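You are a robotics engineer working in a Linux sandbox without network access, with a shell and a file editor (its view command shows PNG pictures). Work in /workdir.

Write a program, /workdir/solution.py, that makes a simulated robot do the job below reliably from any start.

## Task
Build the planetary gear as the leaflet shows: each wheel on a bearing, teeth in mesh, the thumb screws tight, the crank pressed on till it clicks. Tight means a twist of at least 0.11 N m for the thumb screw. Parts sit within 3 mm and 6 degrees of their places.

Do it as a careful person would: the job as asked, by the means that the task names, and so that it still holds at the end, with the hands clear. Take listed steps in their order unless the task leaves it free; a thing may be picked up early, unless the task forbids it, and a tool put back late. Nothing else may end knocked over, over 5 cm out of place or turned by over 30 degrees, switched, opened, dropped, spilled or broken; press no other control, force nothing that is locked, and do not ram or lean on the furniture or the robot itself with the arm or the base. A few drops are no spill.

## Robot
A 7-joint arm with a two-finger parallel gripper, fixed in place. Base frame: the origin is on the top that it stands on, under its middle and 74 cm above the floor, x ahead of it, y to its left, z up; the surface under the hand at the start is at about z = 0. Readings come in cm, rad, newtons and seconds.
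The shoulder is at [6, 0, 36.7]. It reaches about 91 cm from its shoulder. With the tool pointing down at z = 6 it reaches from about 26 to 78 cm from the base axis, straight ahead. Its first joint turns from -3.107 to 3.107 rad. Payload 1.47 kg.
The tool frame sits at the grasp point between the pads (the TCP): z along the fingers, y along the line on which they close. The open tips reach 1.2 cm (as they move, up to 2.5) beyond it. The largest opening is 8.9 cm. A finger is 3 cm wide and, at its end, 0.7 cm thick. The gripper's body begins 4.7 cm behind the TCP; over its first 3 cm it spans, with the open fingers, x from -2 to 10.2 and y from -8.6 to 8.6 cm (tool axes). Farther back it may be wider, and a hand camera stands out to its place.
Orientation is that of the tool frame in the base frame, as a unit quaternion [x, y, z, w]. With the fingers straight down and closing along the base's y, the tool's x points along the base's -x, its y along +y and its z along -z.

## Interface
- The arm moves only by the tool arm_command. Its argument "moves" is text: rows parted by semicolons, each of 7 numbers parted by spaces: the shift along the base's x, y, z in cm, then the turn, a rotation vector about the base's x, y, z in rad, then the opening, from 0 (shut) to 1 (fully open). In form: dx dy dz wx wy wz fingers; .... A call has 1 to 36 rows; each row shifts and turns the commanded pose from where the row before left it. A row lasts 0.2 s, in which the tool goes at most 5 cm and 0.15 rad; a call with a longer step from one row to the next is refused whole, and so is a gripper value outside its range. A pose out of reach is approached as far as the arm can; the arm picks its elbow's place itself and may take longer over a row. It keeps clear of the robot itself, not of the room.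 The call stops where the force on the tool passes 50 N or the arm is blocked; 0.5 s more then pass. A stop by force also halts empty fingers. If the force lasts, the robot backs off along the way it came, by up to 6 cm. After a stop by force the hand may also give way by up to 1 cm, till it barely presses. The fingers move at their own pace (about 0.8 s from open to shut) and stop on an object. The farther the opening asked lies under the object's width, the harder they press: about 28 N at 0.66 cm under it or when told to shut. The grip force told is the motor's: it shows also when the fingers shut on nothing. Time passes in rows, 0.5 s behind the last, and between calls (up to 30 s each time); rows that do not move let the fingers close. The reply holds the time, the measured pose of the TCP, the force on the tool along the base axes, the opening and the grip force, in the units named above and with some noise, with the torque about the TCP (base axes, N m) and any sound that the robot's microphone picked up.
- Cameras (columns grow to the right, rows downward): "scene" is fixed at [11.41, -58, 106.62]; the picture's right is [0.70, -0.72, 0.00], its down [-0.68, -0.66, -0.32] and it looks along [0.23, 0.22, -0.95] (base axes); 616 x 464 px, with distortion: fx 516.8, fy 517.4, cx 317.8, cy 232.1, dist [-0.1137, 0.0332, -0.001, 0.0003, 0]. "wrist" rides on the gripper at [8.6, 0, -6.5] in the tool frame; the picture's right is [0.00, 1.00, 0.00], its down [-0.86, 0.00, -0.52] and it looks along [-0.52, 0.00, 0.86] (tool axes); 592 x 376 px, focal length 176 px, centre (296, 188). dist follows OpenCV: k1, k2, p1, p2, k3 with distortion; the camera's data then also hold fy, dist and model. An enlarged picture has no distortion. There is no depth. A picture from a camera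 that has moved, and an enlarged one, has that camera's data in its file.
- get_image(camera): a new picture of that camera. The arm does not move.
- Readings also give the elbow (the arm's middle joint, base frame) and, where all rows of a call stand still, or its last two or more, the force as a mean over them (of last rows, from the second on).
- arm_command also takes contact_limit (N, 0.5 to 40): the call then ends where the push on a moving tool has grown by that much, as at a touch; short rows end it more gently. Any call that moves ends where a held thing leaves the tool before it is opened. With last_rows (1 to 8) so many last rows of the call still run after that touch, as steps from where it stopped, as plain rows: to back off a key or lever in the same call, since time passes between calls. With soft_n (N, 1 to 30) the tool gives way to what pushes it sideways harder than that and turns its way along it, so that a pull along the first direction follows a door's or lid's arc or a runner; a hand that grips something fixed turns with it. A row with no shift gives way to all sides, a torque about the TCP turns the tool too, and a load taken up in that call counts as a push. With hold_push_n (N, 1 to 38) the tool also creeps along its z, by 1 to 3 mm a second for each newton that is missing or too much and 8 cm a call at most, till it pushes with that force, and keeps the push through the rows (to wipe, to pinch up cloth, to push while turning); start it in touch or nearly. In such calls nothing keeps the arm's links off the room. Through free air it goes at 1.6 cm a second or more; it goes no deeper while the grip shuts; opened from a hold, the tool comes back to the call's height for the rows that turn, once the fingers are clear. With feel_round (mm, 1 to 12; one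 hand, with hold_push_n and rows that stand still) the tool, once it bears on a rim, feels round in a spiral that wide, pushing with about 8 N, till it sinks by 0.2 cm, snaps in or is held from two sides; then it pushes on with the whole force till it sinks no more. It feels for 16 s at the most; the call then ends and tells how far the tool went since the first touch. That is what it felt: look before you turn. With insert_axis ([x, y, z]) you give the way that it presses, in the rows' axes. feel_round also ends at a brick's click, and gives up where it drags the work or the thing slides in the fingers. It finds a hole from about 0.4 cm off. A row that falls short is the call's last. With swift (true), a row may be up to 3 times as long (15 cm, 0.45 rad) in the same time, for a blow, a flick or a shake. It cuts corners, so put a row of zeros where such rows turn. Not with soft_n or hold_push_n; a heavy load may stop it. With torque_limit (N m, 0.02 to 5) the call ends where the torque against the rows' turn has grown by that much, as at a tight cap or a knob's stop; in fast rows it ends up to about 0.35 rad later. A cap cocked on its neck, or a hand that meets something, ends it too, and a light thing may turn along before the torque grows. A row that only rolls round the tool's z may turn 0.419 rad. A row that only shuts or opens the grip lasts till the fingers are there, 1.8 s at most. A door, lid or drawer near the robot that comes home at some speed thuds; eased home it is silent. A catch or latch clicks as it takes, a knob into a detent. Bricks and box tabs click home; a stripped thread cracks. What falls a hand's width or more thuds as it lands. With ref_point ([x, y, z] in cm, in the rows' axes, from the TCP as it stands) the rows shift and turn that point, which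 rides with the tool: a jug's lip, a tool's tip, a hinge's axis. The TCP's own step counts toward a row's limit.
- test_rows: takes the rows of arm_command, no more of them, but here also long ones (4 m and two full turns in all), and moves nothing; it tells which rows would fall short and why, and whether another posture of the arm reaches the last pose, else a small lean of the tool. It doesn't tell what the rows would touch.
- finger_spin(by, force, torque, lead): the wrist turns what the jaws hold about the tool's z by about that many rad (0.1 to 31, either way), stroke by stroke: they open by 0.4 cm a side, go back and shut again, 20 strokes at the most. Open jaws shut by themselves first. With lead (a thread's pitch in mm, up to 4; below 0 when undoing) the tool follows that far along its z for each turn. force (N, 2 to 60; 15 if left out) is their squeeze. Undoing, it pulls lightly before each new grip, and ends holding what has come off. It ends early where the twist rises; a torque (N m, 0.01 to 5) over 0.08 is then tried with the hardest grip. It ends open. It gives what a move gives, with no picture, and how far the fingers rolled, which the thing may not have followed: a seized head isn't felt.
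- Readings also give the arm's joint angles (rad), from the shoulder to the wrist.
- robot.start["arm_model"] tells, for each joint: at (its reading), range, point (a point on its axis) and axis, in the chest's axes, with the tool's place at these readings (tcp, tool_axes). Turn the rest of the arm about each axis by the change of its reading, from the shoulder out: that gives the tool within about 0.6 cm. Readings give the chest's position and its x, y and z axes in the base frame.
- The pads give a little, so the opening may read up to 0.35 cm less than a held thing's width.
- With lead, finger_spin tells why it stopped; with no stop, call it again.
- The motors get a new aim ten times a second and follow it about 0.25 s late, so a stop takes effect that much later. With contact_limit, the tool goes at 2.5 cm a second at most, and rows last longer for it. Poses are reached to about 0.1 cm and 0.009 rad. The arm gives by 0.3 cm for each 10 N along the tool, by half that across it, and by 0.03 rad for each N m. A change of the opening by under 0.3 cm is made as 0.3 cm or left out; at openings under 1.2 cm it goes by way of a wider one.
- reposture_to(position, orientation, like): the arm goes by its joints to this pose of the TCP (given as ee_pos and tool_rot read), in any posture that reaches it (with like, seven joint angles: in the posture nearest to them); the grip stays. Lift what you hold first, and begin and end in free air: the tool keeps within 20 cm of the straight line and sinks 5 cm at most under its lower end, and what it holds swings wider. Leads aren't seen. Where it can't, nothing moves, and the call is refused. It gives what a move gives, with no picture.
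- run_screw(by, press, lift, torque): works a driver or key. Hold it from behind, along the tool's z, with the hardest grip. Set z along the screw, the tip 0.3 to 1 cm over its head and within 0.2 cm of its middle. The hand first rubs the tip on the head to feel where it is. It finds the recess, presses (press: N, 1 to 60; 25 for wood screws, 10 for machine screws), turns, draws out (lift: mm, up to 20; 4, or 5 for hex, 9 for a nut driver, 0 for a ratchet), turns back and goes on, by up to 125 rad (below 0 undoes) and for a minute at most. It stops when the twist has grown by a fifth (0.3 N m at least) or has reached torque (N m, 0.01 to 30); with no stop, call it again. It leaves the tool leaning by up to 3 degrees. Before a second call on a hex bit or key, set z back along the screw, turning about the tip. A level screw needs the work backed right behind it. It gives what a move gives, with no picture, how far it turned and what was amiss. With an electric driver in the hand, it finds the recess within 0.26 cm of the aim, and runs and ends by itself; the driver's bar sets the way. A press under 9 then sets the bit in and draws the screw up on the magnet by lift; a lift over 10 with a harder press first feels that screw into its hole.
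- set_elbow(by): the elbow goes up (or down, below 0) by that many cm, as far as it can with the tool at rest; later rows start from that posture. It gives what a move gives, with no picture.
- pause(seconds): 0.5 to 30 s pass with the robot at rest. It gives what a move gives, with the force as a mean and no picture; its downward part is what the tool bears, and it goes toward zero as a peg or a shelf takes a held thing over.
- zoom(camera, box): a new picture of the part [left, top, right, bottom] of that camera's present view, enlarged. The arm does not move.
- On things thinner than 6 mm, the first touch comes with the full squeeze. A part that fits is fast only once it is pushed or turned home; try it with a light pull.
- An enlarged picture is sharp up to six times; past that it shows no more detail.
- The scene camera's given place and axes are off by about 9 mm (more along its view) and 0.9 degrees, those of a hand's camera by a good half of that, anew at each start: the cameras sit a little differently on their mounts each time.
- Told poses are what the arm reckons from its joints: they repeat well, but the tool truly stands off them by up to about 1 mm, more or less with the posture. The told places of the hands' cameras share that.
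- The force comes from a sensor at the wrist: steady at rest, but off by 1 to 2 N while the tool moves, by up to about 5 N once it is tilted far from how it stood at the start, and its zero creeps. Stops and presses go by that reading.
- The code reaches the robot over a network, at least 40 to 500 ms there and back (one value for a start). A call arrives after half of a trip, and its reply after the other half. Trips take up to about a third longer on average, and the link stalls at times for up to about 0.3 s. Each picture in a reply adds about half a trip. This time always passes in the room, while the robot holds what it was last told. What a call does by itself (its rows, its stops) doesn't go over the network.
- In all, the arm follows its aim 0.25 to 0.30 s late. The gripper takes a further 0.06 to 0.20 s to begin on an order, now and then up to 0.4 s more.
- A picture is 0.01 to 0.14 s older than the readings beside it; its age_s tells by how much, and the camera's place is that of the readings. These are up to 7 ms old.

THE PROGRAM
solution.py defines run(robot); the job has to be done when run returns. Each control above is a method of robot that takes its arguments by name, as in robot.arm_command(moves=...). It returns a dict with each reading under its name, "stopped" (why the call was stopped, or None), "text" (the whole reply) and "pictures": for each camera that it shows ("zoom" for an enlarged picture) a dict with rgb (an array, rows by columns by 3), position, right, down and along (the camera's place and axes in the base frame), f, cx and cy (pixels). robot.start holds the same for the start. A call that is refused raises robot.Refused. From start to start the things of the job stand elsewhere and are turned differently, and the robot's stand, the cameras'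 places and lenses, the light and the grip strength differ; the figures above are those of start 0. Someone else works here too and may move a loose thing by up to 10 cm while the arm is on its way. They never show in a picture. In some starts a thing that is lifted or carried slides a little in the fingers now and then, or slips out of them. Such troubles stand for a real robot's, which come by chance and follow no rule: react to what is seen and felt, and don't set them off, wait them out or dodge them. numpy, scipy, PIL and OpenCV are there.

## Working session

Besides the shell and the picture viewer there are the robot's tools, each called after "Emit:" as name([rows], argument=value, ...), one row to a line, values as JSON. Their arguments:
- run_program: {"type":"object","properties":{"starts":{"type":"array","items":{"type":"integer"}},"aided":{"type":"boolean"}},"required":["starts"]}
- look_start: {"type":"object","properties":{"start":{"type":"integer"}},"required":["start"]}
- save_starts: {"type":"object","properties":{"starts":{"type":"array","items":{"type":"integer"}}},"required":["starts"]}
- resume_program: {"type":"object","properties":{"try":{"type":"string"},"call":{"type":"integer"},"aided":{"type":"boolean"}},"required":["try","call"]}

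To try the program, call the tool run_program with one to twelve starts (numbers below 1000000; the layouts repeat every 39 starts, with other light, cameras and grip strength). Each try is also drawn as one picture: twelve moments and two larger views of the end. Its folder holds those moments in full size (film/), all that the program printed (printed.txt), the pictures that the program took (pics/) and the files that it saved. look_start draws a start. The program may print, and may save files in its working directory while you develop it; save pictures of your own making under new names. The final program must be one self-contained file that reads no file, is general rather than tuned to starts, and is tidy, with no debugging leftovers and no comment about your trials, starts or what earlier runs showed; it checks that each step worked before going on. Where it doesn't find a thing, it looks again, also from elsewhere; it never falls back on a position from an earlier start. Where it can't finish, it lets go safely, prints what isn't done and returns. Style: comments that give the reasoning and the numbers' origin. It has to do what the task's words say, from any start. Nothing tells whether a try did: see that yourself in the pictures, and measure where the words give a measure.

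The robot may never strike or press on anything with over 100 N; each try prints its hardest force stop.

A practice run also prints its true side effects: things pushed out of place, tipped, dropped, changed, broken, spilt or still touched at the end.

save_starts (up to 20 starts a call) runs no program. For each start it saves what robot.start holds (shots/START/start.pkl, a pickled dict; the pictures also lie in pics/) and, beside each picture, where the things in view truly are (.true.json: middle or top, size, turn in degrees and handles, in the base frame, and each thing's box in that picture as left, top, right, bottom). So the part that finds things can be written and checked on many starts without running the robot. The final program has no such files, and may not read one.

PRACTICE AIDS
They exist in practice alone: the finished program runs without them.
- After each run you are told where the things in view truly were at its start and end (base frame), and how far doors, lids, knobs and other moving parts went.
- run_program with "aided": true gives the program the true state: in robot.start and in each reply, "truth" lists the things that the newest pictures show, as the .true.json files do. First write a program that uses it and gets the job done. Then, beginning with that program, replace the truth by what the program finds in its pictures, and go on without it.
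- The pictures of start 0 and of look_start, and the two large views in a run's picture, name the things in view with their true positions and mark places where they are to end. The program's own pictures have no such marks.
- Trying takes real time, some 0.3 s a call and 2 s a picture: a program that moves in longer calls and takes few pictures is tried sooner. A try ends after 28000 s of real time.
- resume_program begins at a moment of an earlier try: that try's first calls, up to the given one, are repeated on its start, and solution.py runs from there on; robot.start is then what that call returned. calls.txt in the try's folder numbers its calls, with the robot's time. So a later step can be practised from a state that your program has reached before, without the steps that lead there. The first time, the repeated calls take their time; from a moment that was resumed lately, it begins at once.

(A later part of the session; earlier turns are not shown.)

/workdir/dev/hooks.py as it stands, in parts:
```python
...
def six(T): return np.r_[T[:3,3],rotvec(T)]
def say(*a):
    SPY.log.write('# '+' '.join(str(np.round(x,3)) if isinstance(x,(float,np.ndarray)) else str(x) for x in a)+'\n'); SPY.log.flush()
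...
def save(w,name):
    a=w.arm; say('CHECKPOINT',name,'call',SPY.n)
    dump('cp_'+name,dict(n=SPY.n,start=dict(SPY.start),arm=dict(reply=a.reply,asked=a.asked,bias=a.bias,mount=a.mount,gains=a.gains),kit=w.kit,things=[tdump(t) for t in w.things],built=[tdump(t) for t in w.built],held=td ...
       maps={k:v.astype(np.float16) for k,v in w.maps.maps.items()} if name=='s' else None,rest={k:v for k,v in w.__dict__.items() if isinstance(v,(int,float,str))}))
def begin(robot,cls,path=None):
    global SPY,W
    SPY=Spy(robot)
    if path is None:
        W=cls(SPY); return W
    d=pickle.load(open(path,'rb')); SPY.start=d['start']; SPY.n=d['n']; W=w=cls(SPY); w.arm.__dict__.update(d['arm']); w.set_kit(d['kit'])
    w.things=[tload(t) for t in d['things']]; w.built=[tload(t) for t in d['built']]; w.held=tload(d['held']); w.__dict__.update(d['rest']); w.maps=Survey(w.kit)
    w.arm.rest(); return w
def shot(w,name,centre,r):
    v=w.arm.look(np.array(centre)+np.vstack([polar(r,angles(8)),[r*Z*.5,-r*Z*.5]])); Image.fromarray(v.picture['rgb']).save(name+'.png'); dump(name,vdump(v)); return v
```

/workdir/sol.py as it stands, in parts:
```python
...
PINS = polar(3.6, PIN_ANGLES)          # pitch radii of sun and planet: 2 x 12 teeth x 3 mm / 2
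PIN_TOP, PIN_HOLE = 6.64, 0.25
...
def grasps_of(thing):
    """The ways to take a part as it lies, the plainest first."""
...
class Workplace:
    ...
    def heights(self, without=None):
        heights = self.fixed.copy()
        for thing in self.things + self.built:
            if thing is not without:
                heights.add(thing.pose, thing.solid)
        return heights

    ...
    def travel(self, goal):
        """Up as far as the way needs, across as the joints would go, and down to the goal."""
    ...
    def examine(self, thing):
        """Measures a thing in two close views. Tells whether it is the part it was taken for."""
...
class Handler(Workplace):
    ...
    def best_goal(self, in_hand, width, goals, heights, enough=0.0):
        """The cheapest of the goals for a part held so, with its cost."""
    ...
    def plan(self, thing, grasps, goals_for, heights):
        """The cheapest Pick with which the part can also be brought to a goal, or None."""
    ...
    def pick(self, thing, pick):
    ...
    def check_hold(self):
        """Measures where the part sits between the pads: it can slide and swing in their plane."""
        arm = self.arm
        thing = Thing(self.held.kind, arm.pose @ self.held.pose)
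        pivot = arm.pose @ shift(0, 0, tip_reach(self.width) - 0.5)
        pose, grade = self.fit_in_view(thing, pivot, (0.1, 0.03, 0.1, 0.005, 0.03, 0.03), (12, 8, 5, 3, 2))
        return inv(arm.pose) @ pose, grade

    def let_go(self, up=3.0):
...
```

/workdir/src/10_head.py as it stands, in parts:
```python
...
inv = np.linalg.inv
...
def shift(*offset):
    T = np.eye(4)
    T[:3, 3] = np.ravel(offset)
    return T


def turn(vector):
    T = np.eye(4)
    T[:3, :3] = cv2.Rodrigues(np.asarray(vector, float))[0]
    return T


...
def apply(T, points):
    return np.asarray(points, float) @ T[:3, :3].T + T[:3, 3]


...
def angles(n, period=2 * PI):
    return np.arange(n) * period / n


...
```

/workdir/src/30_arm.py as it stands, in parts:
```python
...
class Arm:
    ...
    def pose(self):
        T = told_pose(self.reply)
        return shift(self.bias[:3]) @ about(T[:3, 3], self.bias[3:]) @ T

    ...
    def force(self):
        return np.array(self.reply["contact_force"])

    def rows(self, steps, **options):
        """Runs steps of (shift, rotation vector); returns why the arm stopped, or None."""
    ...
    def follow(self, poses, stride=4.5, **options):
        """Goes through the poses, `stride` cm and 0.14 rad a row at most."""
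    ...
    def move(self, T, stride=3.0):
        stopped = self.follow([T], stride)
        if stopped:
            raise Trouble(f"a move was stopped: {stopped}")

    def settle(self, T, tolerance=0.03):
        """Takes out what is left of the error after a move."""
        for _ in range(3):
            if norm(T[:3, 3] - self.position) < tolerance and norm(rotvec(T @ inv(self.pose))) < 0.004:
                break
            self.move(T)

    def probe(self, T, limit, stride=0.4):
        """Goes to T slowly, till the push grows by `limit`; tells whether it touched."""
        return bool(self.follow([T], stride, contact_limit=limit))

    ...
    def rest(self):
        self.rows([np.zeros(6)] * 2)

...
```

```bash
cd /workdir && cat src/60_job.py src/70_handle.py dev/hooks.py dev/e5.py dev/off.py build.sh mont.py
```

```text
# ---------------------------------------------------------------- getting about and looking

class Workplace:
    """The arm at the table: knows the kit's frame and the obstacles, travels and takes views."""

    def __init__(self, robot):
        self.robot = robot
        self.arm = Arm(robot)
        self.kit = self.fixed = self.maps = None
        self.things = []     # every loose thing seen, as Thing
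        self.built = []      # the parts in their places, as Thing
        self.held = None     # the part in the hand, as Thing with its pose in the tool frame

    def set_kit(self, kit, leaflet_foot=lambda x: np.full(len(x), 15.5)):
        self.kit = kit
        self.fixed = Heights(kit, leaflet_foot)

    def heights(self, without=None):
        heights = self.fixed.copy()
        for thing in self.things + self.built:
            if thing is not without:
                heights.add(thing.pose, thing.solid)
        return heights

    def posture(self, T, heights):
        """Joint angles for T with the forearm clear of the room, or None."""
        q = self.arm.kin.inverse(T)
        if q is None or heights.gap(self.arm.kin.link_points(q), 1.0) < 1.5:
            return None
        return q

    def bulk(self):
        """Points on the hand and on what it holds, in the tool frame."""
        load = [self.held.points[::5]] if self.held else []
        return np.vstack([*hand_points(round(self.arm.opening, 1)), *load])

    def travel(self, goal):
        """Up as far as the way needs, across as the joints would go, and down to the goal."""
        arm, heights, bulk = self.arm, self.heights(), self.bulk()
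        q = arm.kin.inverse(goal)
        if q is None:
            raise Trouble("a pose is out of reach")
        # Any loose thing may have been moved into the way, so the hand crosses above them all.
        loose = max([thing.points[:, 2].max() for thing in self.things], default=PATCHES["sun"][1]) + 0.7
        start, q0 = arm.pose, arm.joints
        shares = np.linspace(0, 1, 2 + int(max(norm(goal[:3, 3] - start[:3, 3]) / 4, abs(q - q0).max() / 0.13)))
        way = [arm.kin.forward(q0 + s * (q - q0))[0] for s in shares]
        off = start[:3, 3] - way[0][:3, 3], goal[:3, 3] - way[-1][:3, 3]
        for s, T in zip(shares, way):   # the joint model is 0.6 cm off: bend the way to its ends
            T[:3, 3] += (1 - s) * off[0] + s * off[1]
            T[2, 3] = (1 - s) * start[2, 3] + s * goal[2, 3]
        way[0], way[-1] = start, goal
        for floor in np.arange(min(start[2, 3], goal[2, 3]), 45, 1.0):
            raised = [shift(0, 0, max(0, floor - T[2, 3])) @ T for T in way]
            if all(apply(T, bulk)[:, 2].min() > loose and heights.lets_pass(T, bulk) for T in raised):
                break
        else:
            raise Trouble("no free way for the hand")
        stopped = arm.follow(raised if raised[0][2, 3] > start[2, 3] else raised[1:])
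        if stopped:
            raise Trouble(f"the way was cut short: {stopped}")
        # Told poses repeat only in like postures, so a drifted elbow or wrist is set right.
        q = arm.kin.inverse(raised[-1])
        astray = norm(arm.position - raised[-1][:3, 3]) > 0.5 or norm(rotvec(goal @ inv(arm.pose))) > 0.04
        if astray or (q is not None and abs(arm.joints - q).max() > 0.6):
            high = shift(0, 0, 6) @ raised[-1]
            q = arm.kin.inverse(high)
            if q is not None:
                arm.move(shift(0, 0, 6) @ arm.pose)
                arm.reposture(high, q)
            arm.move(raised[-1])
        if norm(arm.position - goal[:3, 3]) > 0.25 and arm.probe(goal, 8):
            arm.move(raised[-1])
            raise Trouble("the hand met something on its way down")

    def viewpoint(self, eye, points, rolls=None):
        """A tool pose that has the camera at `eye` and the points in sight above the fingers."""
        arm, heights = self.arm, self.heights()
        bearing = heading(eye - arm.kin.shoulder)
        now = -wrap(heading(arm.pose[:3, 1]) + PI / 2 - bearing)   # about the last joint's angle
        if rolls is None:
            rolls = np.r_[now, np.arange(-2.75, 2.8, 0.25)]
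        options = [(abs(roll - now) + max(0, abs(roll) - 2) + 6 * abs(lean), roll, lean)
                   for roll in rolls for lean in (0, 0.25, -0.25, 0.5)]
        for _, roll, lean in sorted(options):
            T = turn(bearing * Z) @ turn(-lean * Y) @ turn((PI - roll) * Z) @ DOWN
            T[:3, 3] = eye - T[:3, :3] @ CAMERA[:3, 3]
            view = arm.camera(T)
            pixels = view.project(points)
            if (view.holds(pixels, 6).all() and pixels[:, 1].max() < view.centre[1] + 25
                    and heights.lets_pass(T, self.bulk())
                    and self.posture(T, heights) is not None):
                return T
        return None

    def view_from(self, eyes, points, rolls=None):
        """Goes to the first of the eyes that will do; tells whether one did."""
        for eye in eyes:
            T = self.viewpoint(eye, points, rolls)
            if T is not None:
                self.travel(T)
                return True
        return False

    def find_kit(self):
        """The scene camera tells roughly where the kit is; the hand camera confirms it."""
        picture = self.robot.start["pictures"]["scene"]
        for attempt in range(3):
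            for _, frame in rough_kit_frames(View(picture))[:attempt + 1]:
                self.set_kit(frame)
                if self.centre_on_base():
                    return
            self.arm.move(shift(0, 0, 40 - self.arm.position[2]) @ self.arm.pose)
            picture = self.robot.get_image(camera="scene")["pictures"]["scene"]
        raise Trouble("the base plate was not found")

    def centre_on_base(self):
        around = apply(self.kit, polar(11, angles(12), TRACK_TOP))
        if not self.view_from([apply(self.kit, (x, -3, 30)) for x in (6, 0, -6)], around):
            return False
        view, cell, box = self.arm.look(around), 0.1, (-12, 12, -12, 12)
        light, _ = view.from_above(view.light, self.kit, box, TRACK_TOP, cell)
        off = abs(norm(plane_grid((-7.5, 7.55, -7.5, 7.55), 0, cell), axis=-1) - np.mean(TRACK_RADII))
        track, beside = off < 0.3, (off > 0.4) & (off < 0.8)
        score = cv2.filter2D(light, -1, (track / track.sum() - beside / beside.sum()).astype(np.float32))
        row, column = np.unravel_index(score.argmax(), score.shape)
        frame = self.kit @ shift(box[0] + column * cell, box[2] + row * cell, 0)
        x, share = fit_edges(grey_cues([view], track_curves), lambda x: level(frame, x), np.zeros(4),
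                             np.array([1, 1, 1, 0.01]), (8, 5, 3, 2))
        if share > 0.5:
            self.set_kit(frame @ shift(x[0], x[1], 0))
        return share > 0.5

    def calibrate(self):
        """Fits the camera's seat on the hand, and the kit's pose, to views of the base plate.

        Views with the wrist rolled fix the seat sideways, leaning ones fix it along the fingers,
        and views with the plate off to one side tell the camera's roll from the kit's."""
        arm, views, biases = self.arm, [], []
        centre = apply(self.kit, (0, 0, 4.0))
        bearing = heading(centre - arm.kin.shoulder)
        around = apply(self.kit, np.vstack([polar(7.4, angles(12), TRACK_TOP), PINS + PIN_TOP * Z]))
        for roll, lean, aside, distance in ((0, 0.45, 0, 10), (0, 0, 7, 10), (0, 0, -7, 10), (0, -0.3, 0, 12),
                                            (1.1, 0, 5, 9), (2.2, 0, -3, 10), (-1.1, 0, -5, 9), (-2.2, 0, 3, 10)):
            T = (shift(centre) @ turn((bearing + PI - roll) * Z) @ DOWN @ turn(lean * Y)
                 @ shift(-1, aside, -distance))
            self.travel(T)
            arm.rest()
            views.append(arm.look(around))
            tool, told = views[-1].told @ inv(CAMERA), told_pose(arm.reply)
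            biases.append(np.r_[tool[:3, 3] - told[:3, 3], rotvec(tool @ inv(told))])
        arm.bias = np.mean(biases, 0)
        arm.mount, kit, share = fit_camera(views, self.kit)
        if share < 0.5:
            raise Trouble("the hand camera could not be calibrated on the base plate")
        grey = np.median(np.vstack([v.picture["rgb"][::4, ::4].reshape(-1, 3) for v in views]), 0)
        arm.gains = grey.mean() / grey   # mat and plate fill these pictures, and both are grey
        self.set_kit(kit)

    def picture_of(self, points, height):
        """An enlarged picture of the points from about `height` above them, or None."""
        middle = points.mean(0)
        inward = unit((self.arm.kin.shoulder - middle) * [1, 1, 0])
        eyes = [middle + (height + up) * Z + back * inward
                for up, back in ((0, 0), (0, -4), (0, 4), (5, 0), (5, -7), (5, 7), (10, 0), (5, 14))]
        return self.arm.look(points) if self.view_from(eyes, points) else None

    def picture_beside(self, points):
        """A second picture from 7 cm aside, which gives the depth, or None."""
        eye, (x, y) = self.arm.camera().eye, self.arm.pose[:3, :2].T
        x = unit(x * [1, 1, 0])
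        eyes = [eye + 7 * way + up * Z for up in (0, 5) for way in (x, y, -y, -x)]
        return self.arm.look(points) if self.view_from(eyes, points) else None

    def survey(self, tiles):
        """Looks over the tiles, and takes what is new in them for patches yet to be measured."""
        self.arm.grip(FULL_OPENING)
        for tile in tiles:
            view = self.picture_of(apply(self.kit, block(tile, 0, 2)), 27)
            if view:
                self.maps.add(tile, view)
        seen = lambda thing: any(inside(tile, apply(inv(self.kit), thing.middle)) for tile in tiles)
        patches = [patch for patch in self.maps.things() if seen(patch)]
        self.things = [thing for thing in self.things if not seen(thing)] + patches

    def examine(self, thing):
        """Measures a thing in two close views. Tells whether it is the part it was taken for."""
        size = np.ptp(np.vstack(SOLIDS[thing.kind]), axis=0)
        radius = max(*size[:2], 0.6 * size[2], 2.4) / 2 + (2.2 if thing.kind == "crank" else 1.2)
        near = thing.middle if thing.measured else np.r_[thing.middle[:2], 1.6]
        around = near + np.vstack([polar(radius, angles(8)), [0.7 * size[2] * Z]])
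        if self.arm.opening < FULL_OPENING - 1:
            self.arm.grip(FULL_OPENING)
        views = [self.picture_of(around, max(15, 11 + 1.5 * radius))]
        views += [views[0] and self.picture_beside(around)]
        pose, grade = measure(thing.kind, views, near, self.kit) if all(views) else (None, 0)
        note("examine", thing.kind, grade, pose)
        thing.measured = grade > 0.62
        if not thing.measured:
            thing.merit = 0
            return False
        thing.pose, thing.solid = pose, SOLIDS[thing.kind]
        # Patches within its outline were of this part.
        hull = cv2.convexHull(thing.points[:, :2].astype(np.float32))
        self.things = [other for other in self.things if other is thing or (other.measured and other.kind != thing.kind)
                       or cv2.pointPolygonTest(hull, tuple(other.middle[:2]), True) < (-0.5 if thing.kind != "ring" else 99)]
        return True


# ---------------------------------------------------------------- taking and setting down

ROOM_COST = {1.0: 0, 0.5: 0.3, 0.25: 1.2, 0.12: 3.0}
RELEASE = 0.6     # the fingers open by this much to let go
Pick = collections.namedtuple("Pick", "grasp opening")


class Handler(Workplace):
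    """Plans grasps, picks parts up, checks how they sit in the hand and sets them down."""

    def strain(self, T, openings, heights):
        """A cost for having the tool at T: little room, the last joint or the elbow near an end."""
        room = heights.room(T, openings)
        q = self.posture(T, heights) if room else None
        if q is None or self.arm.kin.inverse(shift(0, 0, 7) @ T) is None:
            return np.inf
        return ROOM_COST[room] + 0.1 * abs(q[6]) + max(0, abs(q[6]) - 2.3) + 2 * max(0, 0.8 - q[3]) + 0.2 * abs(q[4])

    def best_goal(self, in_hand, width, goals, heights, enough=0.0):
        """The cheapest of the goals for a part held so, with its cost."""
        best = (np.inf, None)
        for goal in goals:
            T = goal @ inv(in_hand)
            if T[2, 2] < -0.45:   # the fingers lean by 63 degrees at most
                best = min(best, (self.strain(T, (width + RELEASE,), heights), goal), key=first)
            if best[0] < enough:
                break
        return best

    def plan(self, thing, grasps, goals_for, heights):
        """The cheapest Pick with which the part can also be brought to a goal, or None."""
        own = heights.copy()
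        own.grid[:] = -1
        own.add(thing.pose, thing.solid)
        best, least = None, np.inf
        for grasp in grasps:
            if grasp.cost + 0.15 >= least:
                break
            T, up = thing.pose @ grasp.pose, thing.pose[:3, :3] @ grasp.up
            for play, cost in ((1.2, grasp.cost), (0.6, grasp.cost + 0.4)):
                opening = grasp.width + play
                if cost >= least or not heights.room(shift(2 * up) @ T, (opening,)):
                    continue
                if up[2] > 0.98 and own.gap(apply(T, np.vstack(hand_points(round(opening, 1)))), 0.05) < 0:
                    continue
                cost += self.strain(T, (opening, grasp.width), heights)
                if cost < least:
                    cost += self.best_goal(inv(grasp.pose), grasp.width, goals_for(grasp), heights, 0.8)[0] // 0.8
                if cost < least:
                    best, least = Pick(grasp, opening), cost
        return best

    def fit_in_view(self, thing, pivot, spread, reaches):
        """A part's pose from a picture taken where the hand is, and a grade for the fit."""
        points = thing.points
        view = self.arm.look(np.vstack([points.min(0) - 0.3, points.max(0) + 0.3, points]))
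        cover = self.arm.fingers_in(view)
        if thing.kind == "screw":
            pose, grade = Knurl([view], thing.middle, [cover]).refine(thing.pose, pivot, spread)
        else:
            cues = [unhidden(cue, cover) for cue in part_cues(thing.kind, view)]
            pose, grade = refine(cues, thing.pose, pivot, spread, reaches)
        if thing.kind == "ring":
            pose = ring_phase([view], pose)
        note("fit", thing.kind, grade, pose, thing.pose, pivot, view)
        return pose, grade

    def pick(self, thing, pick):
        arm, grasp = self.arm, pick.grasp
        up = thing.pose[:3, :3] @ grasp.up
        tips = apply(grasp.pose, hand_points(round(grasp.width, 1))[0]) @ grasp.up
        depth = (np.vstack(SHAPES[thing.kind]) @ grasp.up).max() - tips.min()
        arm.grip(pick.opening)
        self.travel(shift((depth + 2.5) * up) @ thing.pose @ grasp.pose)
        pose, grade = self.fit_in_view(thing, shift(thing.middle), (0.15, 0.15, 1e-4, 1e-4, 1e-4, 0.04), (12, 8, 5, 3, 2))
        if grade < 0.45 or norm(Thing(thing.kind, pose).middle - thing.middle) > 0.4:
            thing.measured = False
            raise Trouble(f"the {thing.kind} is no longer where it was")
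        thing.pose = pose
        T = pose @ grasp.pose
        arm.move(shift((depth + 0.4) * up) @ T)
        if arm.probe(T, 5) and (arm.position - T[:3, 3]) @ up > 0.25:
            arm.move(shift(3 * up) @ arm.pose)
            thing.measured = False
            raise Trouble(f"the fingers met something above the {thing.kind}")
        arm.settle(T, 0.06)
        arm.grip(0)
        in_hand = inv(arm.pose) @ pose
        in_hand[1, 3] = inv(grasp.pose)[1, 3]   # the pads have centred it
        note("picked", thing.kind, arm.opening, in_hand, inv(grasp.pose))
        if not -0.4 < arm.opening - grasp.width < 0.25:
            arm.grip(pick.opening)
            arm.move(shift((depth + 1) * up) @ arm.pose)
            thing.measured = False
            raise Trouble(f"the fingers closed to {arm.opening:.1f} cm on the {thing.kind}")
        self.things.remove(thing)
        self.held, self.width = Thing(thing.kind, in_hand), grasp.width
        arm.move(shift(1.5 * up) @ arm.pose, 0.75)

    def check_hold(self):
        """Measures where the part sits between the pads: it can slide and swing in their plane."""
        arm = self.arm
        thing = Thing(self.held.kind, arm.pose @ self.held.pose)
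        pivot = arm.pose @ shift(0, 0, tip_reach(self.width) - 0.5)
        pose, grade = self.fit_in_view(thing, pivot, (0.1, 0.03, 0.1, 0.005, 0.03, 0.03), (12, 8, 5, 3, 2))
        return inv(arm.pose) @ pose, grade

    def let_go(self, up=3.0):
        arm = self.arm
        thing = Thing(self.held.kind, arm.pose @ self.held.pose)
        arm.grip(self.width + RELEASE)
        self.held = None
        arm.move(shift(0, 0, up) @ arm.pose, 1.5)
        return thing



# ---- development only
import pickle, time, sys, os
from PIL import Image
np.set_printoptions(suppress=True,precision=3,linewidth=200)
class Spy:
    def __init__(s,robot): s._r=robot; s.start=robot.start; s.Refused=robot.Refused; s.n=0; s.truth=robot.start.get('truth'); s.log=open('log.txt','w')
    def __getattr__(s,k):
        f=getattr(s._r,k)
        def g(**a):
            s.n+=1; r=f(**a)
            if r.get('truth'): s.truth=r['truth']
            if 'ee_pos' in r:
                m=a.get('moves',''); tail=r['text'].split(']]')[-1].strip().replace('\n',' | ')
                s.log.write(f"{s.n} {k[:7]} {m.count(';')+1} {dict((i,j) for i,j in a.items() if i not in('moves','like','position','orientation')) or ''} t{r['t']} {r['ee_pos']} F{r['contact_force']} T{r['wrist_torque']} o{r['opening']} g{r['gripper_force']} q{np.round(r['joint angles'],1).tolist()} {tail} {r.get('sound','')}\n".replace(', ',' '))
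            else: s.log.write(f"{s.n} {k}\n")
            s.log.flush(); return r
        return g
SPY=None; W=None; NF=[0]
def six(T): return np.r_[T[:3,3],rotvec(T)]
def say(*a):
    SPY.log.write('# '+' '.join(str(np.round(x,3)) if isinstance(x,(float,np.ndarray)) else str(x) for x in a)+'\n'); SPY.log.flush()
def note(what,*a):
    if what=='examine': say(what,a[0],float(a[1]),*(() if a[2] is None else ((inv(W.kit)@a[2])[:3,3],'tilt',np.degrees(slant(a[2])))))
    elif what=='fit':
        kind,g,pose,old,pivot,view=a; NF[0]+=1; say('fit',NF[0],kind,float(g),six(inv(pivot)@pose@inv(old)@pivot))
        dump(f'fit{NF[0]}',dict(kind=kind,pose=pose,old=old,pivot=pivot,view=vdump(view),tool=W.arm.pose,opening=W.arm.opening,kit=W.kit))
        im=cv2.resize(view.picture['rgb'],None,fx=2,fy=2,interpolation=cv2.INTER_CUBIC)
        p=(seal_curves(view,pose) if kind=='bearing' else outline(view,pose,SHAPES[kind],0,spacing=8))[0]
        for u in view.project(apply(pose,p))*2-.5: cv2.circle(im,(int(round(u[0])),int(round(u[1]))),1,(255,0,255),-1)
        Image.fromarray(im).save(f'fit{NF[0]}.jpg',quality=90)
    elif what=='picked': say(what,a[0],a[1],six(a[2]@inv(a[3])))
    else: say(what,*a)
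def dump(name,obj): pickle.dump(obj,open(name+'.pkl','wb'))
def vdump(v): return dict(picture=v.picture,mount=np.r_[(inv(v.told)@v.camera)[:3,3],rotvec(inv(v.told)@v.camera)],gains=v.gains)
def tdump(t): return None if t is None else dict(t.__dict__)
def tload(d):
    if d is None: return None
    t=object.__new__(Thing); t.__dict__.update(d); return t
def save(w,name):
    a=w.arm; say('CHECKPOINT',name,'call',SPY.n)
    dump('cp_'+name,dict(n=SPY.n,start=dict(SPY.start),arm=dict(reply=a.reply,asked=a.asked,bias=a.bias,mount=a.mount,gains=a.gains),kit=w.kit,things=[tdump(t) for t in w.things],built=[tdump(t) for t in w.built],held=tdump(w.held),
       maps={k:v.astype(np.float16) for k,v in w.maps.maps.items()} if name=='s' else None,rest={k:v for k,v in w.__dict__.items() if isinstance(v,(int,float,str))}))
def begin(robot,cls,path=None):
    global SPY,W
    SPY=Spy(robot)
    if path is None:
        W=cls(SPY); return W
    d=pickle.load(open(path,'rb')); SPY.start=d['start']; SPY.n=d['n']; W=w=cls(SPY); w.arm.__dict__.update(d['arm']); w.set_kit(d['kit'])
    w.things=[tload(t) for t in d['things']]; w.built=[tload(t) for t in d['built']]; w.held=tload(d['held']); w.__dict__.update(d['rest']); w.maps=Survey(w.kit)
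    w.arm.rest(); return w
def shot(w,name,centre,r):
    v=w.arm.look(np.array(centre)+np.vstack([polar(r,angles(8)),[r*Z*.5,-r*Z*.5]])); Image.fromarray(v.picture['rgb']).save(name+'.png'); dump(name,vdump(v)); return v
def get(w,kind,goals):
    for thing in sorted([t for t in w.things if t.kind==kind],key=lambda t:-t.merit):
        if w.examine(thing): break
    H=w.heights(thing); t0=time.time()
    p=w.plan(thing,[g for g in grasps_of(thing) if g.plumb],lambda g:goals,H); say('plan',time.time()-t0,p and p.grasp.cost,p and p.opening)
    w.pick(thing,p)
def put(w,goals,entry,limit=5,press=0):
    arm=w.arm; c,goal=w.best_goal(w.held.pose,w.width,goals,w.heights()); say('goal',c)
    w.travel(shift(0,0,entry+1.0)@goal@inv(w.held.pose))
    h,g=w.check_hold()
    T=goal@inv(w.held.pose); arm.move(shift(0,0,entry+.15)@T); arm.settle(shift(0,0,entry+.15)@T)
    def rel(): return six(inv(goal)@arm.pose@w.held.pose)
    say('entry',rel())
    arm.probe(shift(0,0,-.4)@T,limit); say('probe',rel(),arm.force)
    if press: arm.probe(shift(0,0,-.9)@T,press); say('press',rel(),arm.force)
    t=w.let_go(5); w.built.append(t); return t
def run(robot):
    w=begin(robot,Handler); w.find_kit(); w.calibrate(); w.maps=Survey(w.kit); w.survey(TILES); w.arm.rest(); save(w,'s')
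    for i,pin in enumerate([np.zeros(3),*PINS]):
        goals=[w.kit@shift(pin+3.1*Z)@turn(a*Z) for a in angles(24)]
        get(w,'bearing',goals); put(w,goals,PIN_TOP-3.1); shot(w,f'b{i}',apply(w.kit,pin+4*Z),3)
    w.arm.rest(); save(w,'b')
    for i,pin in enumerate(PINS):
        goals=[w.kit@shift(pin+3.1*Z)@turn(a*Z) for a in angles(12)]
        get(w,'planet',goals); put(w,goals,PIN_TOP-3.1,press=15 if i else 0); shot(w,f'p{i}',apply(w.kit,pin+4*Z),4)
    w.arm.rest(); save(w,'p')
import sys, json, pickle, glob, time
sys.path.insert(0,'/workdir')
from sol import *
from PIL import Image
from mont import mont
np.set_printoptions(suppress=True,precision=3,linewidth=170)
def loadpic(path):
    d=json.load(open(path+'.json')); d['rgb']=np.array(Image.open(path+'.png').convert('RGB')); return d
def vload(d): return View(d['picture'],d['mount'],d['gains'])
def overlay(view,pts,s=2,col=(255,0,255),im=None):
    if im is None: im=cv2.resize(view.picture['rgb'],None,fx=s,fy=s,interpolation=cv2.INTER_CUBIC)
    for u in view.project(pts)*s-0.5: cv2.circle(im,(int(round(u[0])),int(round(u[1]))),1,col,-1)
    return im
def truth0(s): return json.load(open(f'/workdir/shots/{s}/pics/000_scene.true.json'))['things']
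def kit0(s):
    b=[t for t in truth0(s) if t['name']=='skate bearing']; yaw=rad(b[0]['yaw'])
    c=np.mean([t['centre'] for t in b],0); c[2]=0
    return shift(c)@turn(yaw*Z)@shift(19.25,15,0)
class Dummy:
    def __init__(s,n): s.start=pickle.load(open(f'/workdir/shots/{n}/start.pkl','rb'))
STARTS=[0,2,3,4,6,8,10,12,16,17]
def data(s): return pickle.load(open(f'/workdir/runs/006_start{s}/data.pkl','rb'))
KIND={'skate bearing':'bearing','planet gear':'planet','sun gear':'sun','ring gear':'ring','brass spacer':'spacer','carrier bridge':'carrier','thumb screw':'screw','crank':'crank','hand crank':'crank'}
#!/bin/bash
# usage: build.sh [dev files...]   (concatenates the sources; dev files are appended)
cd /workdir; cat src/*.py > sol.py; cat sol.py "$@" > solution.py; python3 -m py_compile solution.py
import sys
from PIL import Image
def mont(files,out,cols=2,scale=1.0):
    ims=[Image.open(f).convert('RGB') if isinstance(f,str) else f for f in files]
    ims=[i.resize((int(i.width*scale),int(i.height*scale)),Image.LANCZOS) for i in ims]
    w=max(i.width for i in ims);h=max(i.height for i in ims)
    rows=(len(ims)+cols-1)//cols
    M=Image.new('RGB',(w*cols,h*rows))
    for k,i in enumerate(ims): M.paste(i,((k%cols)*w,(k//cols)*h))
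    M.save(out)
if __name__=='__main__':
    mont(sys.argv[4:],sys.argv[1],int(sys.argv[2]),float(sys.argv[3]))
```

```bash
cd /workdir && grep -n "^#" runs/007_start3/log.txt | head -60; grep -n "stopped" runs/007_start3/log.txt | head -3; cat runs/007_start3/printed.txt | head -30
```

```text
49:# CHECKPOINT s call 48
56:# examine bearing 0.878 [-16.485 -14.955   1.37 ] tilt 0.0
57:# plan 0.42 0 3.4
62:# fit 1 bearing 0.938 [-0.    -0.018 -0.     0.     0.    -0.   ]
67:# picked bearing 2.21 [-0.034 -0.005 -0.011 -0.002  0.    -0.   ]
69:# goal 0.474
76:# fit 2 bearing 0.698 [-0.016  0.033 -0.018 -0.    -0.004 -0.001]
81:# entry [ 0.054  0.015  3.68   0.    -0.007  0.007]
83:# probe [ 0.002 -0.004  2.78  -0.002 -0.003  0.003] [0.1 0.2 0.3]
92:# examine bearing 0.932 [-27.433 -14.989   1.432] tilt 0.0
93:# plan 0.283 0 3.4
98:# fit 3 bearing 0.958 [-0.018 -0.03  -0.    -0.    -0.     0.   ]
105:# picked bearing 2.21 [ 0.006 -0.005  0.037 -0.002  0.    -0.002]
107:# goal 0.397
111:# fit 4 bearing 0.938 [-0.037  0.036  0.017  0.     0.006  0.   ]
116:# entry [-0.006 -0.024  3.762  0.003  0.003 -0.001]
118:# probe [ 0.033 -0.055  3.402  0.003  0.003 -0.001] [ 0.5 -0.1 -0.8]
127:# examine bearing 0.977 [-21.996 -14.992   1.39 ] tilt 0.0
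128:# plan 0.32 0 3.4
133:# fit 5 bearing 0.948 [ 0.001  0.03  -0.    -0.     0.     0.   ]
140:# picked bearing 2.21 [ 0.028 -0.005 -0.031 -0.002  0.     0.   ]
142:# goal 0.35
146:# fit 6 bearing 0.854 [-0.     0.018  0.009  0.    -0.003  0.001]
151:# entry [ 0.105  0.074  3.68   0.001 -0.006 -0.008]
153:# probe [ 0.096  0.069  3.5    0.001 -0.006 -0.008] [ 0.  -0.1  0.3]
162:# examine bearing 0.987 [-10.977 -14.979   1.42 ] tilt 0.0
163:# plan 0.323 0 3.4
168:# fit 7 bearing 0.969 [ 0.022 -0.022 -0.    -0.    -0.     0.   ]
174:# picked bearing 2.16 [ 0.096 -0.003 -0.041 -0.001  0.002  0.   ]
176:# goal 0.307
180:# fit 8 bearing 0.957 [-0.007  0.069  0.027  0.     0.001  0.007]
185:# entry [ 0.056  0.016  3.7   -0.001 -0.002 -0.002]
187:# probe [ 0.042 -0.001  3.39  -0.001 -0.002 -0.002] [0.2 0.  0.3]
192:# CHECKPOINT b call 158
198:# examine planet 0.919 [-15.261 -21.321   0.522] tilt 13.664
199:# plan 0.064 0.0 5.26
204:# fit 9 planet 0.894 [-0.029  0.013  0.    -0.     0.    -0.004]
209:# picked planet 4.05 [-0.023  0.002  0.076  0.001 -0.003  0.   ]
211:# goal 0.126
215:# fit 10 planet 0.751 [-0.043 -0.03  -0.027 -0.001  0.019  0.003]
220:# entry [-0.012  0.087  3.677 -0.006  0.004  0.   ]
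222:# probe [-0.019  0.091  3.677 -0.005  0.003  0.003] [-0.3  0.   0.5]
231:# examine planet 0.921 [-1.397 11.684  0.837] tilt 0.0
232:# plan 0.154 0.0 5.26
237:# fit 11 planet 0.88 [-0.007  0.042  0.    -0.     0.    -0.002]
244:# picked planet 4.05 [-0.041  0.003  0.026  0.001  0.001 -0.002]
246:# goal 0.049
250:# fit 12 planet 0.778 [-0.022  0.008 -0.019 -0.001  0.003 -0.001]
255:# entry [ 0.019 -0.117  3.817 -0.009 -0.003 -0.006]
257:# probe [-0.026 -0.12   3.747 -0.009 -0.003 -0.006] [-0.4  0.4  0.5]
259:# press [-0.026 -0.12   3.737 -0.009 -0.003 -0.006] [-0.1  0.1  0.5]
268:# examine planet 0.939 [-26.773  -7.99    0.866] tilt 0.0
269:# plan 0.329 0.8 5.26
274:# fit 13 planet 0.914 [ 0.01  -0.016  0.     0.     0.     0.002]
280:# picked planet 4.05 [-0.002  0.005 -0.013  0.002 -0.001  0.001]
282:# goal 0.009
286:# fit 14 planet 0.736 [ 0.007  0.003  0.04   0.001  0.001 -0.001]
291:# entry [ 0.011 -0.007  3.697 -0.006 -0.01   0.007]
293:# probe [-0.018 -0.001  3.371 -0.002 -0.008  0.001] [0.1 0.1 0.7]
295:# press [ 0.034 -0.02   3.239 -0.003 -0.01   0.001] [ 0.4 -0.8  0.5]
82:74 arm_com 11 {'contact_limit': 5} t132.1 [48.48 -7.18 8.43] F[0.1 0.2 0.3] T[-0.01 0.02 0.01] o2.21 g28.3 q[-0.2 0.4 0.0 2.4 -0.0 0.4 -1.7] stopped in row 4: the force on the tool changed by as much as was asked; the commanded pose now lies on the row's line as far along as the tool got 
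117:101 arm_com 11 {'contact_limit': 5} t169.2 [48.49 -3.68 9.1] F[0.5 -0.1 -0.8] T[0.0 0.0 -0.01] o2.21 g27.8 q[-0.4 0.4 0.3 2.4 -0.2 0.4 1.1] stopped in row 3: the force on the tool changed by as much as was asked; the commanded pose now lies on the row's line as far along as the tool got 
152:128 arm_com 11 {'contact_limit': 5} t205.3 [45.31 -8.92 9.13] F[0.0 -0.1 0.3] T[0.01 0.03 -0.01] o2.21 g27.4 q[-0.4 0.3 0.2 2.5 -0.1 0.4 -0.4] stopped in row 3: the force on the tool changed by as much as was asked; the commanded pose now lies on the row's line as far along as the tool got 
```

```bash
cd /workdir && R=runs/007_start3 && python3 mont.py v/a.png 3 0.9 $R/b0.png $R/b1.png $R/b2.png $R/b3.png $R/p0.png $R/p1.png && python3 mont.py v/b.png 2 0.65 $R/fit2.jpg $R/fit4.jpg $R/fit8.jpg $R/fit10.jpg; head -5 $R/calls.txt; sed -n 45,52p $R/calls.txt | cut -c1-200
```

```text
1 6.9 s arm_command
2 7.2 s zoom
3 10.2 s arm_command
4 11.3 s arm_command
5 11.6 s zoom
45 73.4 s zoom
46 75.4 s arm_command
47 75.6 s zoom
48 77.5 s arm_command
49 85.5 s arm_command
50 93.4 s arm_command
51 95.4 s arm_command
52 95.6 s zoom
```

View /workdir/v/a.png

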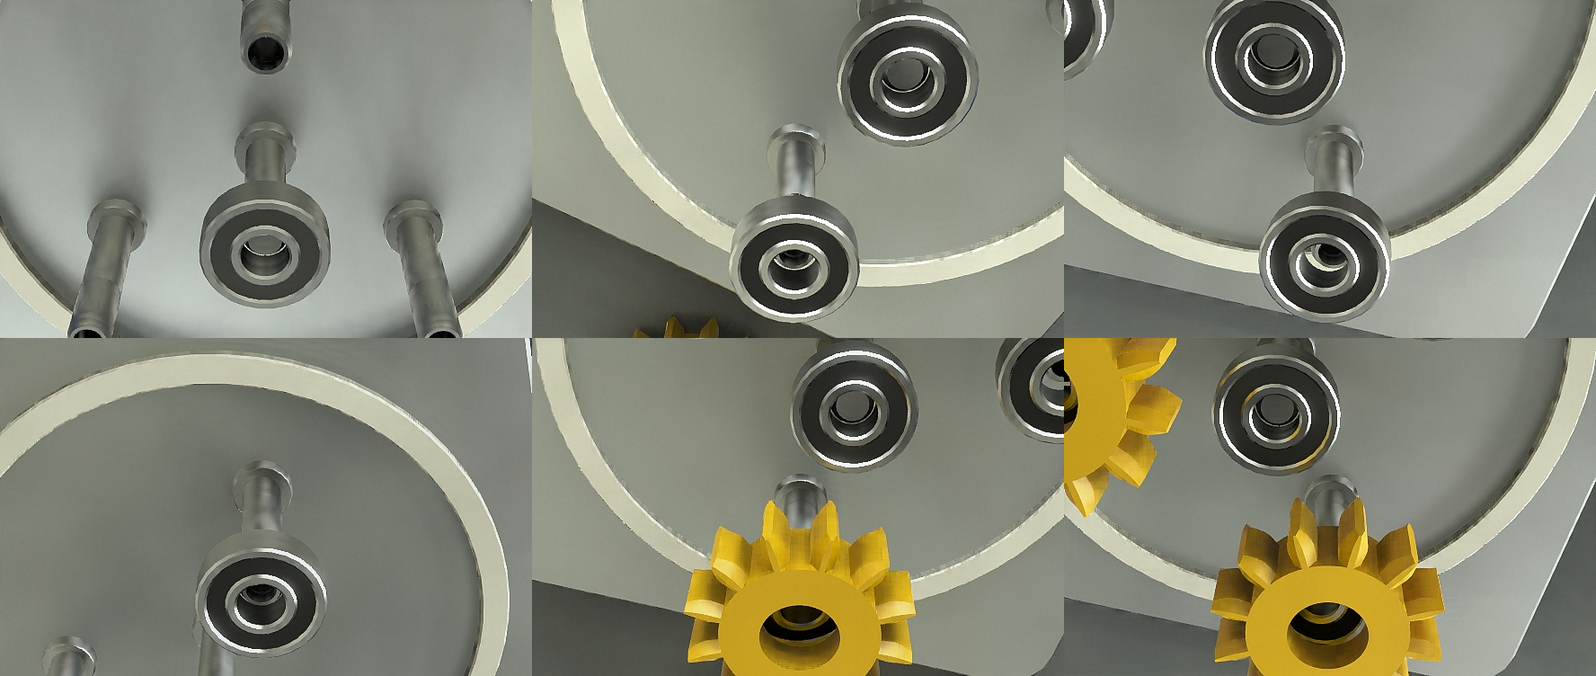

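View /workdir/v/b.png

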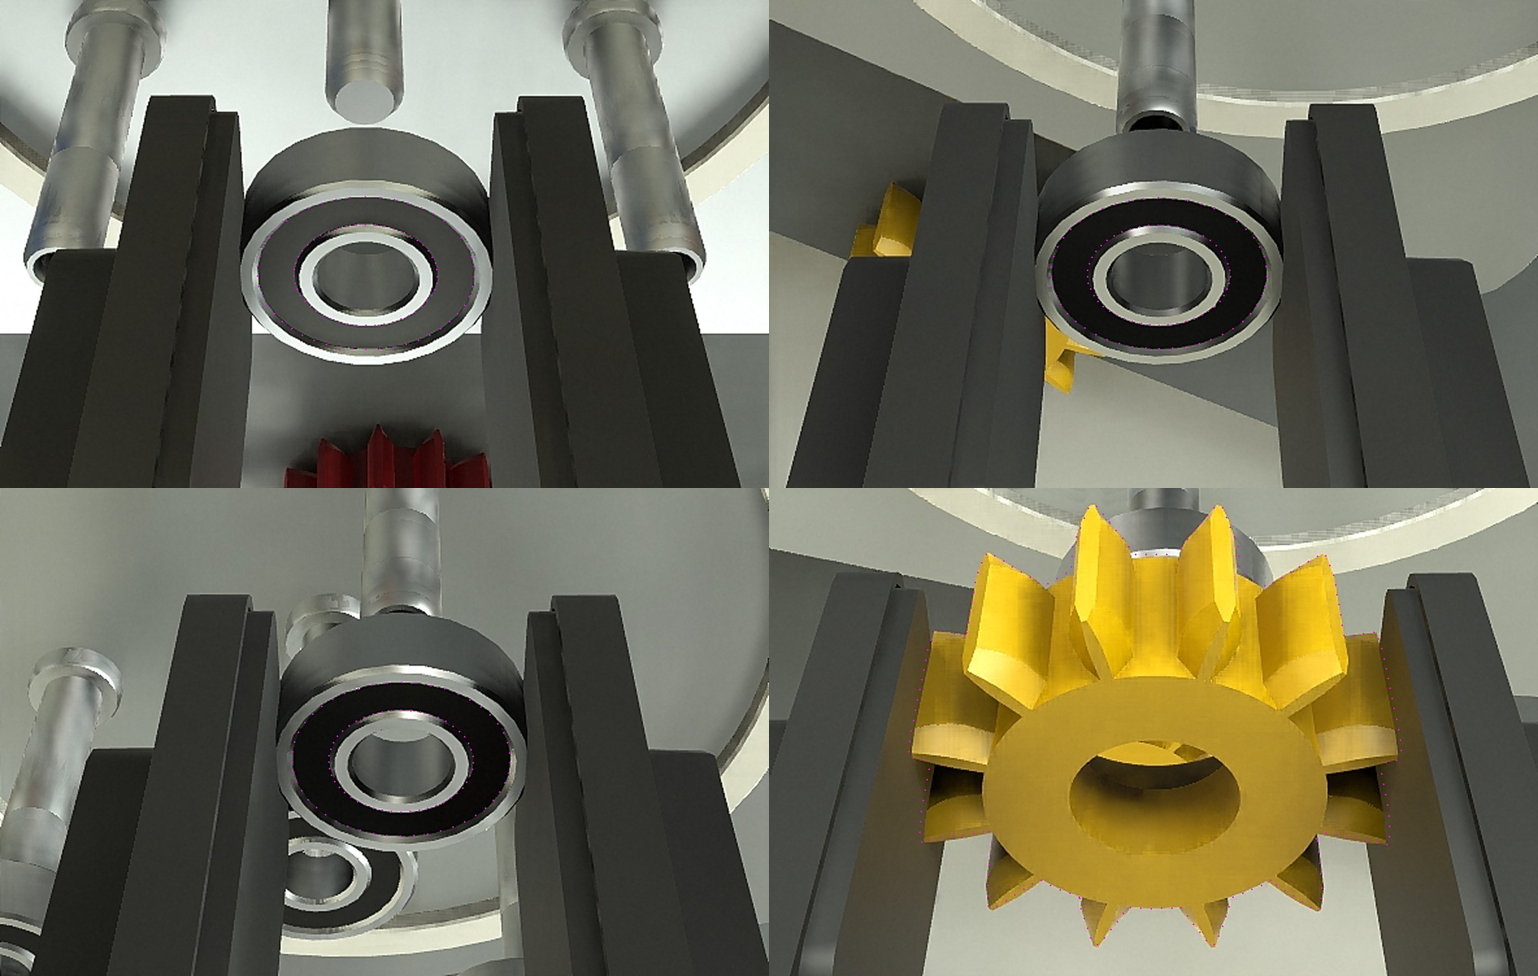

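```bash
cd /workdir && sed -n 46,53p runs/007_start3/log.txt | cut -c1-150; sed -n 76,86p runs/007_start3/log.txt | cut -c1-330
cat > dev/e6.py <<'EOF'
def get(w,kind,goals):
    for thing in sorted([t for t in w.things if t.kind==kind],key=lambda t:-t.merit):
        if w.examine(thing): break
    H=w.heights(thing); t0=time.time()
    p=w.plan(thing,[g for g in grasps_of(thing) if g.plumb],lambda g:goals,H); say('plan',time.time()-t0,p and p.grasp.cost,p and p.opening)
    w.pick(thing,p)
def put(w,goals,entry,mode):
    arm=w.arm; c,goal=w.best_goal(w.held.pose,w.width,goals,w.heights()); say('goal',c)
    w.travel(shift(0,0,entry+1.0)@goal@inv(w.held.pose))
    h,g=w.check_hold()
    T=goal@inv(w.held.pose); arm.move(shift(0,0,entry+.15)@T); arm.settle(shift(0,0,entry+.15)@T)
    def rel(): return six(inv(goal)@arm.pose@w.held.pose)
    say('entry',mode,rel())
    if mode=='steps':
        for i in range(16):
            arm.rows([np.r_[0,0,-.1 if i<10 else -.3,0,0,0],np.zeros(6),np.zeros(6)]); say('step',rel(),arm.force)
            if arm.force[2]>22: break
    arm.probe(shift(0,0,-.4)@T,4); say('probe',rel(),arm.force)
    if mode=='feel':
        arm.rows([np.zeros(6)]*10,hold_push_n=15,feel_round=2); say('feel',rel(),arm.force)
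    elif mode=='hold':
        arm.rows([np.zeros(6)]*20,hold_push_n=15,soft_n=2); say('hold',rel(),arm.force)
    elif mode=='soft':
        arm.follow([shift(0,0,-.4)@T],.3,soft_n=2,contact_limit=20); say('soft',rel(),arm.force)
    arm.probe(shift(0,0,-.6)@T,20); say('press',rel(),arm.force)
    t=w.let_go(5); w.built.append(t); return t
def run(robot):
    w=begin(robot,Handler,'/workdir/runs/007_start3/cp_s.pkl')
    for i,(pin,mode) in enumerate(zip([np.zeros(3),*PINS],('steps','feel','hold','soft'))):
        goals=[w.kit@shift(pin+3.1*Z)@turn(a*Z) for a in angles(24)]
        get(w,'bearing',goals); put(w,goals,PIN_TOP-3.1-(0.4 if i==0 else 0),mode); shot(w,f'b{i}',apply(w.kit,pin+4*Z),3)
    w.arm.rest(); save(w,'b')
EOF
./build.sh dev/hooks.py dev/e6.py
```

```text
46 arm_com 5  t75.4 [25.74 -2.25 19.79] F[0.4 0.1 -0.4] T[0.0 0.07 0.0] o8.88 g0.0 q[-0.1 -0.6 0.0 2.9 -0.0 1.0 -2.8]  
47 zoom
48 arm_com 2  t77.5 [25.75 -2.27 19.79] F[-0.2 0.0 -0.1] T[0.01 -0.02 0.0] o8.88 g0.0 q[-0.1 -0.6 0.0 2.9 -0.0 1.0 -2.8]  
# CHECKPOINT s call 48
49 arm_com 36  t85.5 [33.88 -8.15 15.44] F[-0.2 0.8 -0.6] T[-0.1 -0.02 0.0] o8.88 g0.1 q[-0.6 -0.2 0.3 2.8 0.1 0.7 -0.6]  
50 arm_com 36  t93.4 [39.22 -17.0 11.14] F[-0.2 -0.2 -0.5] T[0.02 -0.04 -0.01] o8.88 g0.1 q[-0.7 0.2 0.2 2.6 -0.1 0.4 1.9]  
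51 arm_com 6  t95.4 [39.76 -18.66 10.46] F[-0.1 -0.1 -0.1] T[0.03 0.0 -0.01] o8.88 g0.0 q[-0.6 0.2 0.1 2.6 -0.1 0.4 2.2]  
52 zoom
# fit 2 bearing 0.698 [-0.016  0.033 -0.018 -0.    -0.004 -0.001]
70 arm_com 1  t127.7 [48.48 -7.26 9.38] F[0.0 0.1 -0.2] T[-0.01 0.0 -0.01] o2.21 g28.2 q[-0.2 0.3 0.0 2.4 -0.0 0.4 -1.7]  
71 arm_com 1  t128.6 [48.46 -7.23 9.34] F[0.0 0.0 -0.4] T[0.0 -0.01 -0.01] o2.21 g28.0 q[-0.2 0.3 0.0 2.4 -0.0 0.4 -1.7]  
72 arm_com 1  t129.6 [48.51 -7.1 9.34] F[0.3 0.2 -0.2] T[-0.02 0.05 -0.02] o2.21 g28.0 q[-0.2 0.3 0.0 2.4 -0.0 0.4 -1.7]  
73 arm_com 1  t130.5 [48.44 -7.16 9.33] F[0.0 0.1 -0.1] T[-0.01 0.0 -0.02] o2.21 g28.2 q[-0.2 0.3 0.0 2.4 -0.0 0.4 -1.7]  
# entry [ 0.054  0.015  3.68   0.    -0.007  0.007]
74 arm_com 11 {'contact_limit': 5} t132.1 [48.48 -7.18 8.43] F[0.1 0.2 0.3] T[-0.01 0.02 0.01] o2.21 g28.3 q[-0.2 0.4 0.0 2.4 -0.0 0.4 -1.7] stopped in row 4: the force on the tool changed by as much as was asked; the commanded pose now lies on the row's line as far along as the tool got 
# probe [ 0.002 -0.004  2.78  -0.002 -0.003  0.003] [0.1 0.2 0.3]
75 arm_com 1  t133.2 [48.47 -7.18 8.42] F[0.0 0.2 -0.1] T[-0.03 0.0 -0.01] o2.81 g0.1 q[-0.2 0.4 0.0 2.4 -0.0 0.4 -1.7]  
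76 arm_com 4  t134.7 [48.44 -7.2 13.47] F[0.2 -0.2 0.2] T[0.04 0.03 -0.01] o2.81 g0.0 q[-0.2 0.2 0.0 2.4 -0.0 0.5 -1.7]  
77 zoom
```

Emit:
resume_program(try="007_start3", call=48, aided=true)

```text
start 3: the program ran to its end; ended at 296 s after 132 calls; force stops 0; side effects: none; picture: runs/008_start3/film.png
truly, at the start (base frame, cm): skate bearing middle [21.0, -22.2, 1.8], turned 0.0 degrees; skate bearing middle [26.5, -22.2, 1.8], turned 0.0 degrees; skate bearing middle [32.0, -22.2, 1.8], turned 0.0 degrees; skate bearing middle [37.5, -22.2, 1.8], turned 0.0 degrees; planet gear middle [21.7, -15.2, 1.5], turned 0.0 degrees; brass spacer middle [67.0, -22.9, 1.9], turned -33.0 degrees; planet gear middle [33.2, -28.7, 1.2], turned -101.0 degrees; brass spacer middle [75.2, -10.3, 1.9], turned 32.0 degrees; planet gear middle [47.1, 4.5, 1.5], turned -169.0 degrees; brass spacer middle [74.4, -28.0, 1.1], turned 102.0 degrees; sun gear middle [49.0, -21.3, 4.1], turned -23.0 degrees; ring gear middle [29.0, -3.2, 1.6], turned 0.0 degrees; carrier bridge middle [67.0, -2.8, 1.2], turned 0.0 degrees; thumb screw middle [69.2, -11.1, 1.7], turned 46.0 degrees; thumb screw middle [70.6, 4.3, 1.7], turned 177.0 degrees; thumb screw middle [59.3, 0.9, 1.7], turned -98.0 degrees
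truly, at the end (base frame, cm): skate bearing middle [48.6, -7.2, 6.1], turned -45.0 degrees; skate bearing middle [51.6, -9.0, 6.7], turned 0.0 degrees; planet gear middle [21.7, -15.2, 1.5], turned 0.0 degrees; brass spacer middle [67.0, -22.9, 1.9], turned -33.0 degrees; planet gear middle [33.2, -28.7, 1.2], turned -101.0 degrees; brass spacer middle [75.2, -10.3, 1.9], turned 32.0 degrees; planet gear middle [47.1, 4.5, 1.5], turned -169.0 degrees; brass spacer middle [74.4, -28.0, 1.1], turned 102.0 degrees; sun gear middle [49.0, -21.3, 4.1], turned -23.0 degrees; ring gear middle [29.0, -3.2, 1.6], turned 0.0 degrees; carrier bridge middle [67.0, -2.8, 1.2], turned 0.0 degrees; thumb screw middle [69.2, -11.1, 1.7], turned 46.0 degrees; thumb screw middle [70.6, 4.3, 1.7], turned 177.0 degrees; thumb screw middle [59.4, 0.9, 1.7], turned -98.0 degrees; hand crank middle [57.5, -22.8, 1.9], turned -94.0 degrees; gear base middle [48.5, -7.2, 3.7], turned 0.0 degrees
```

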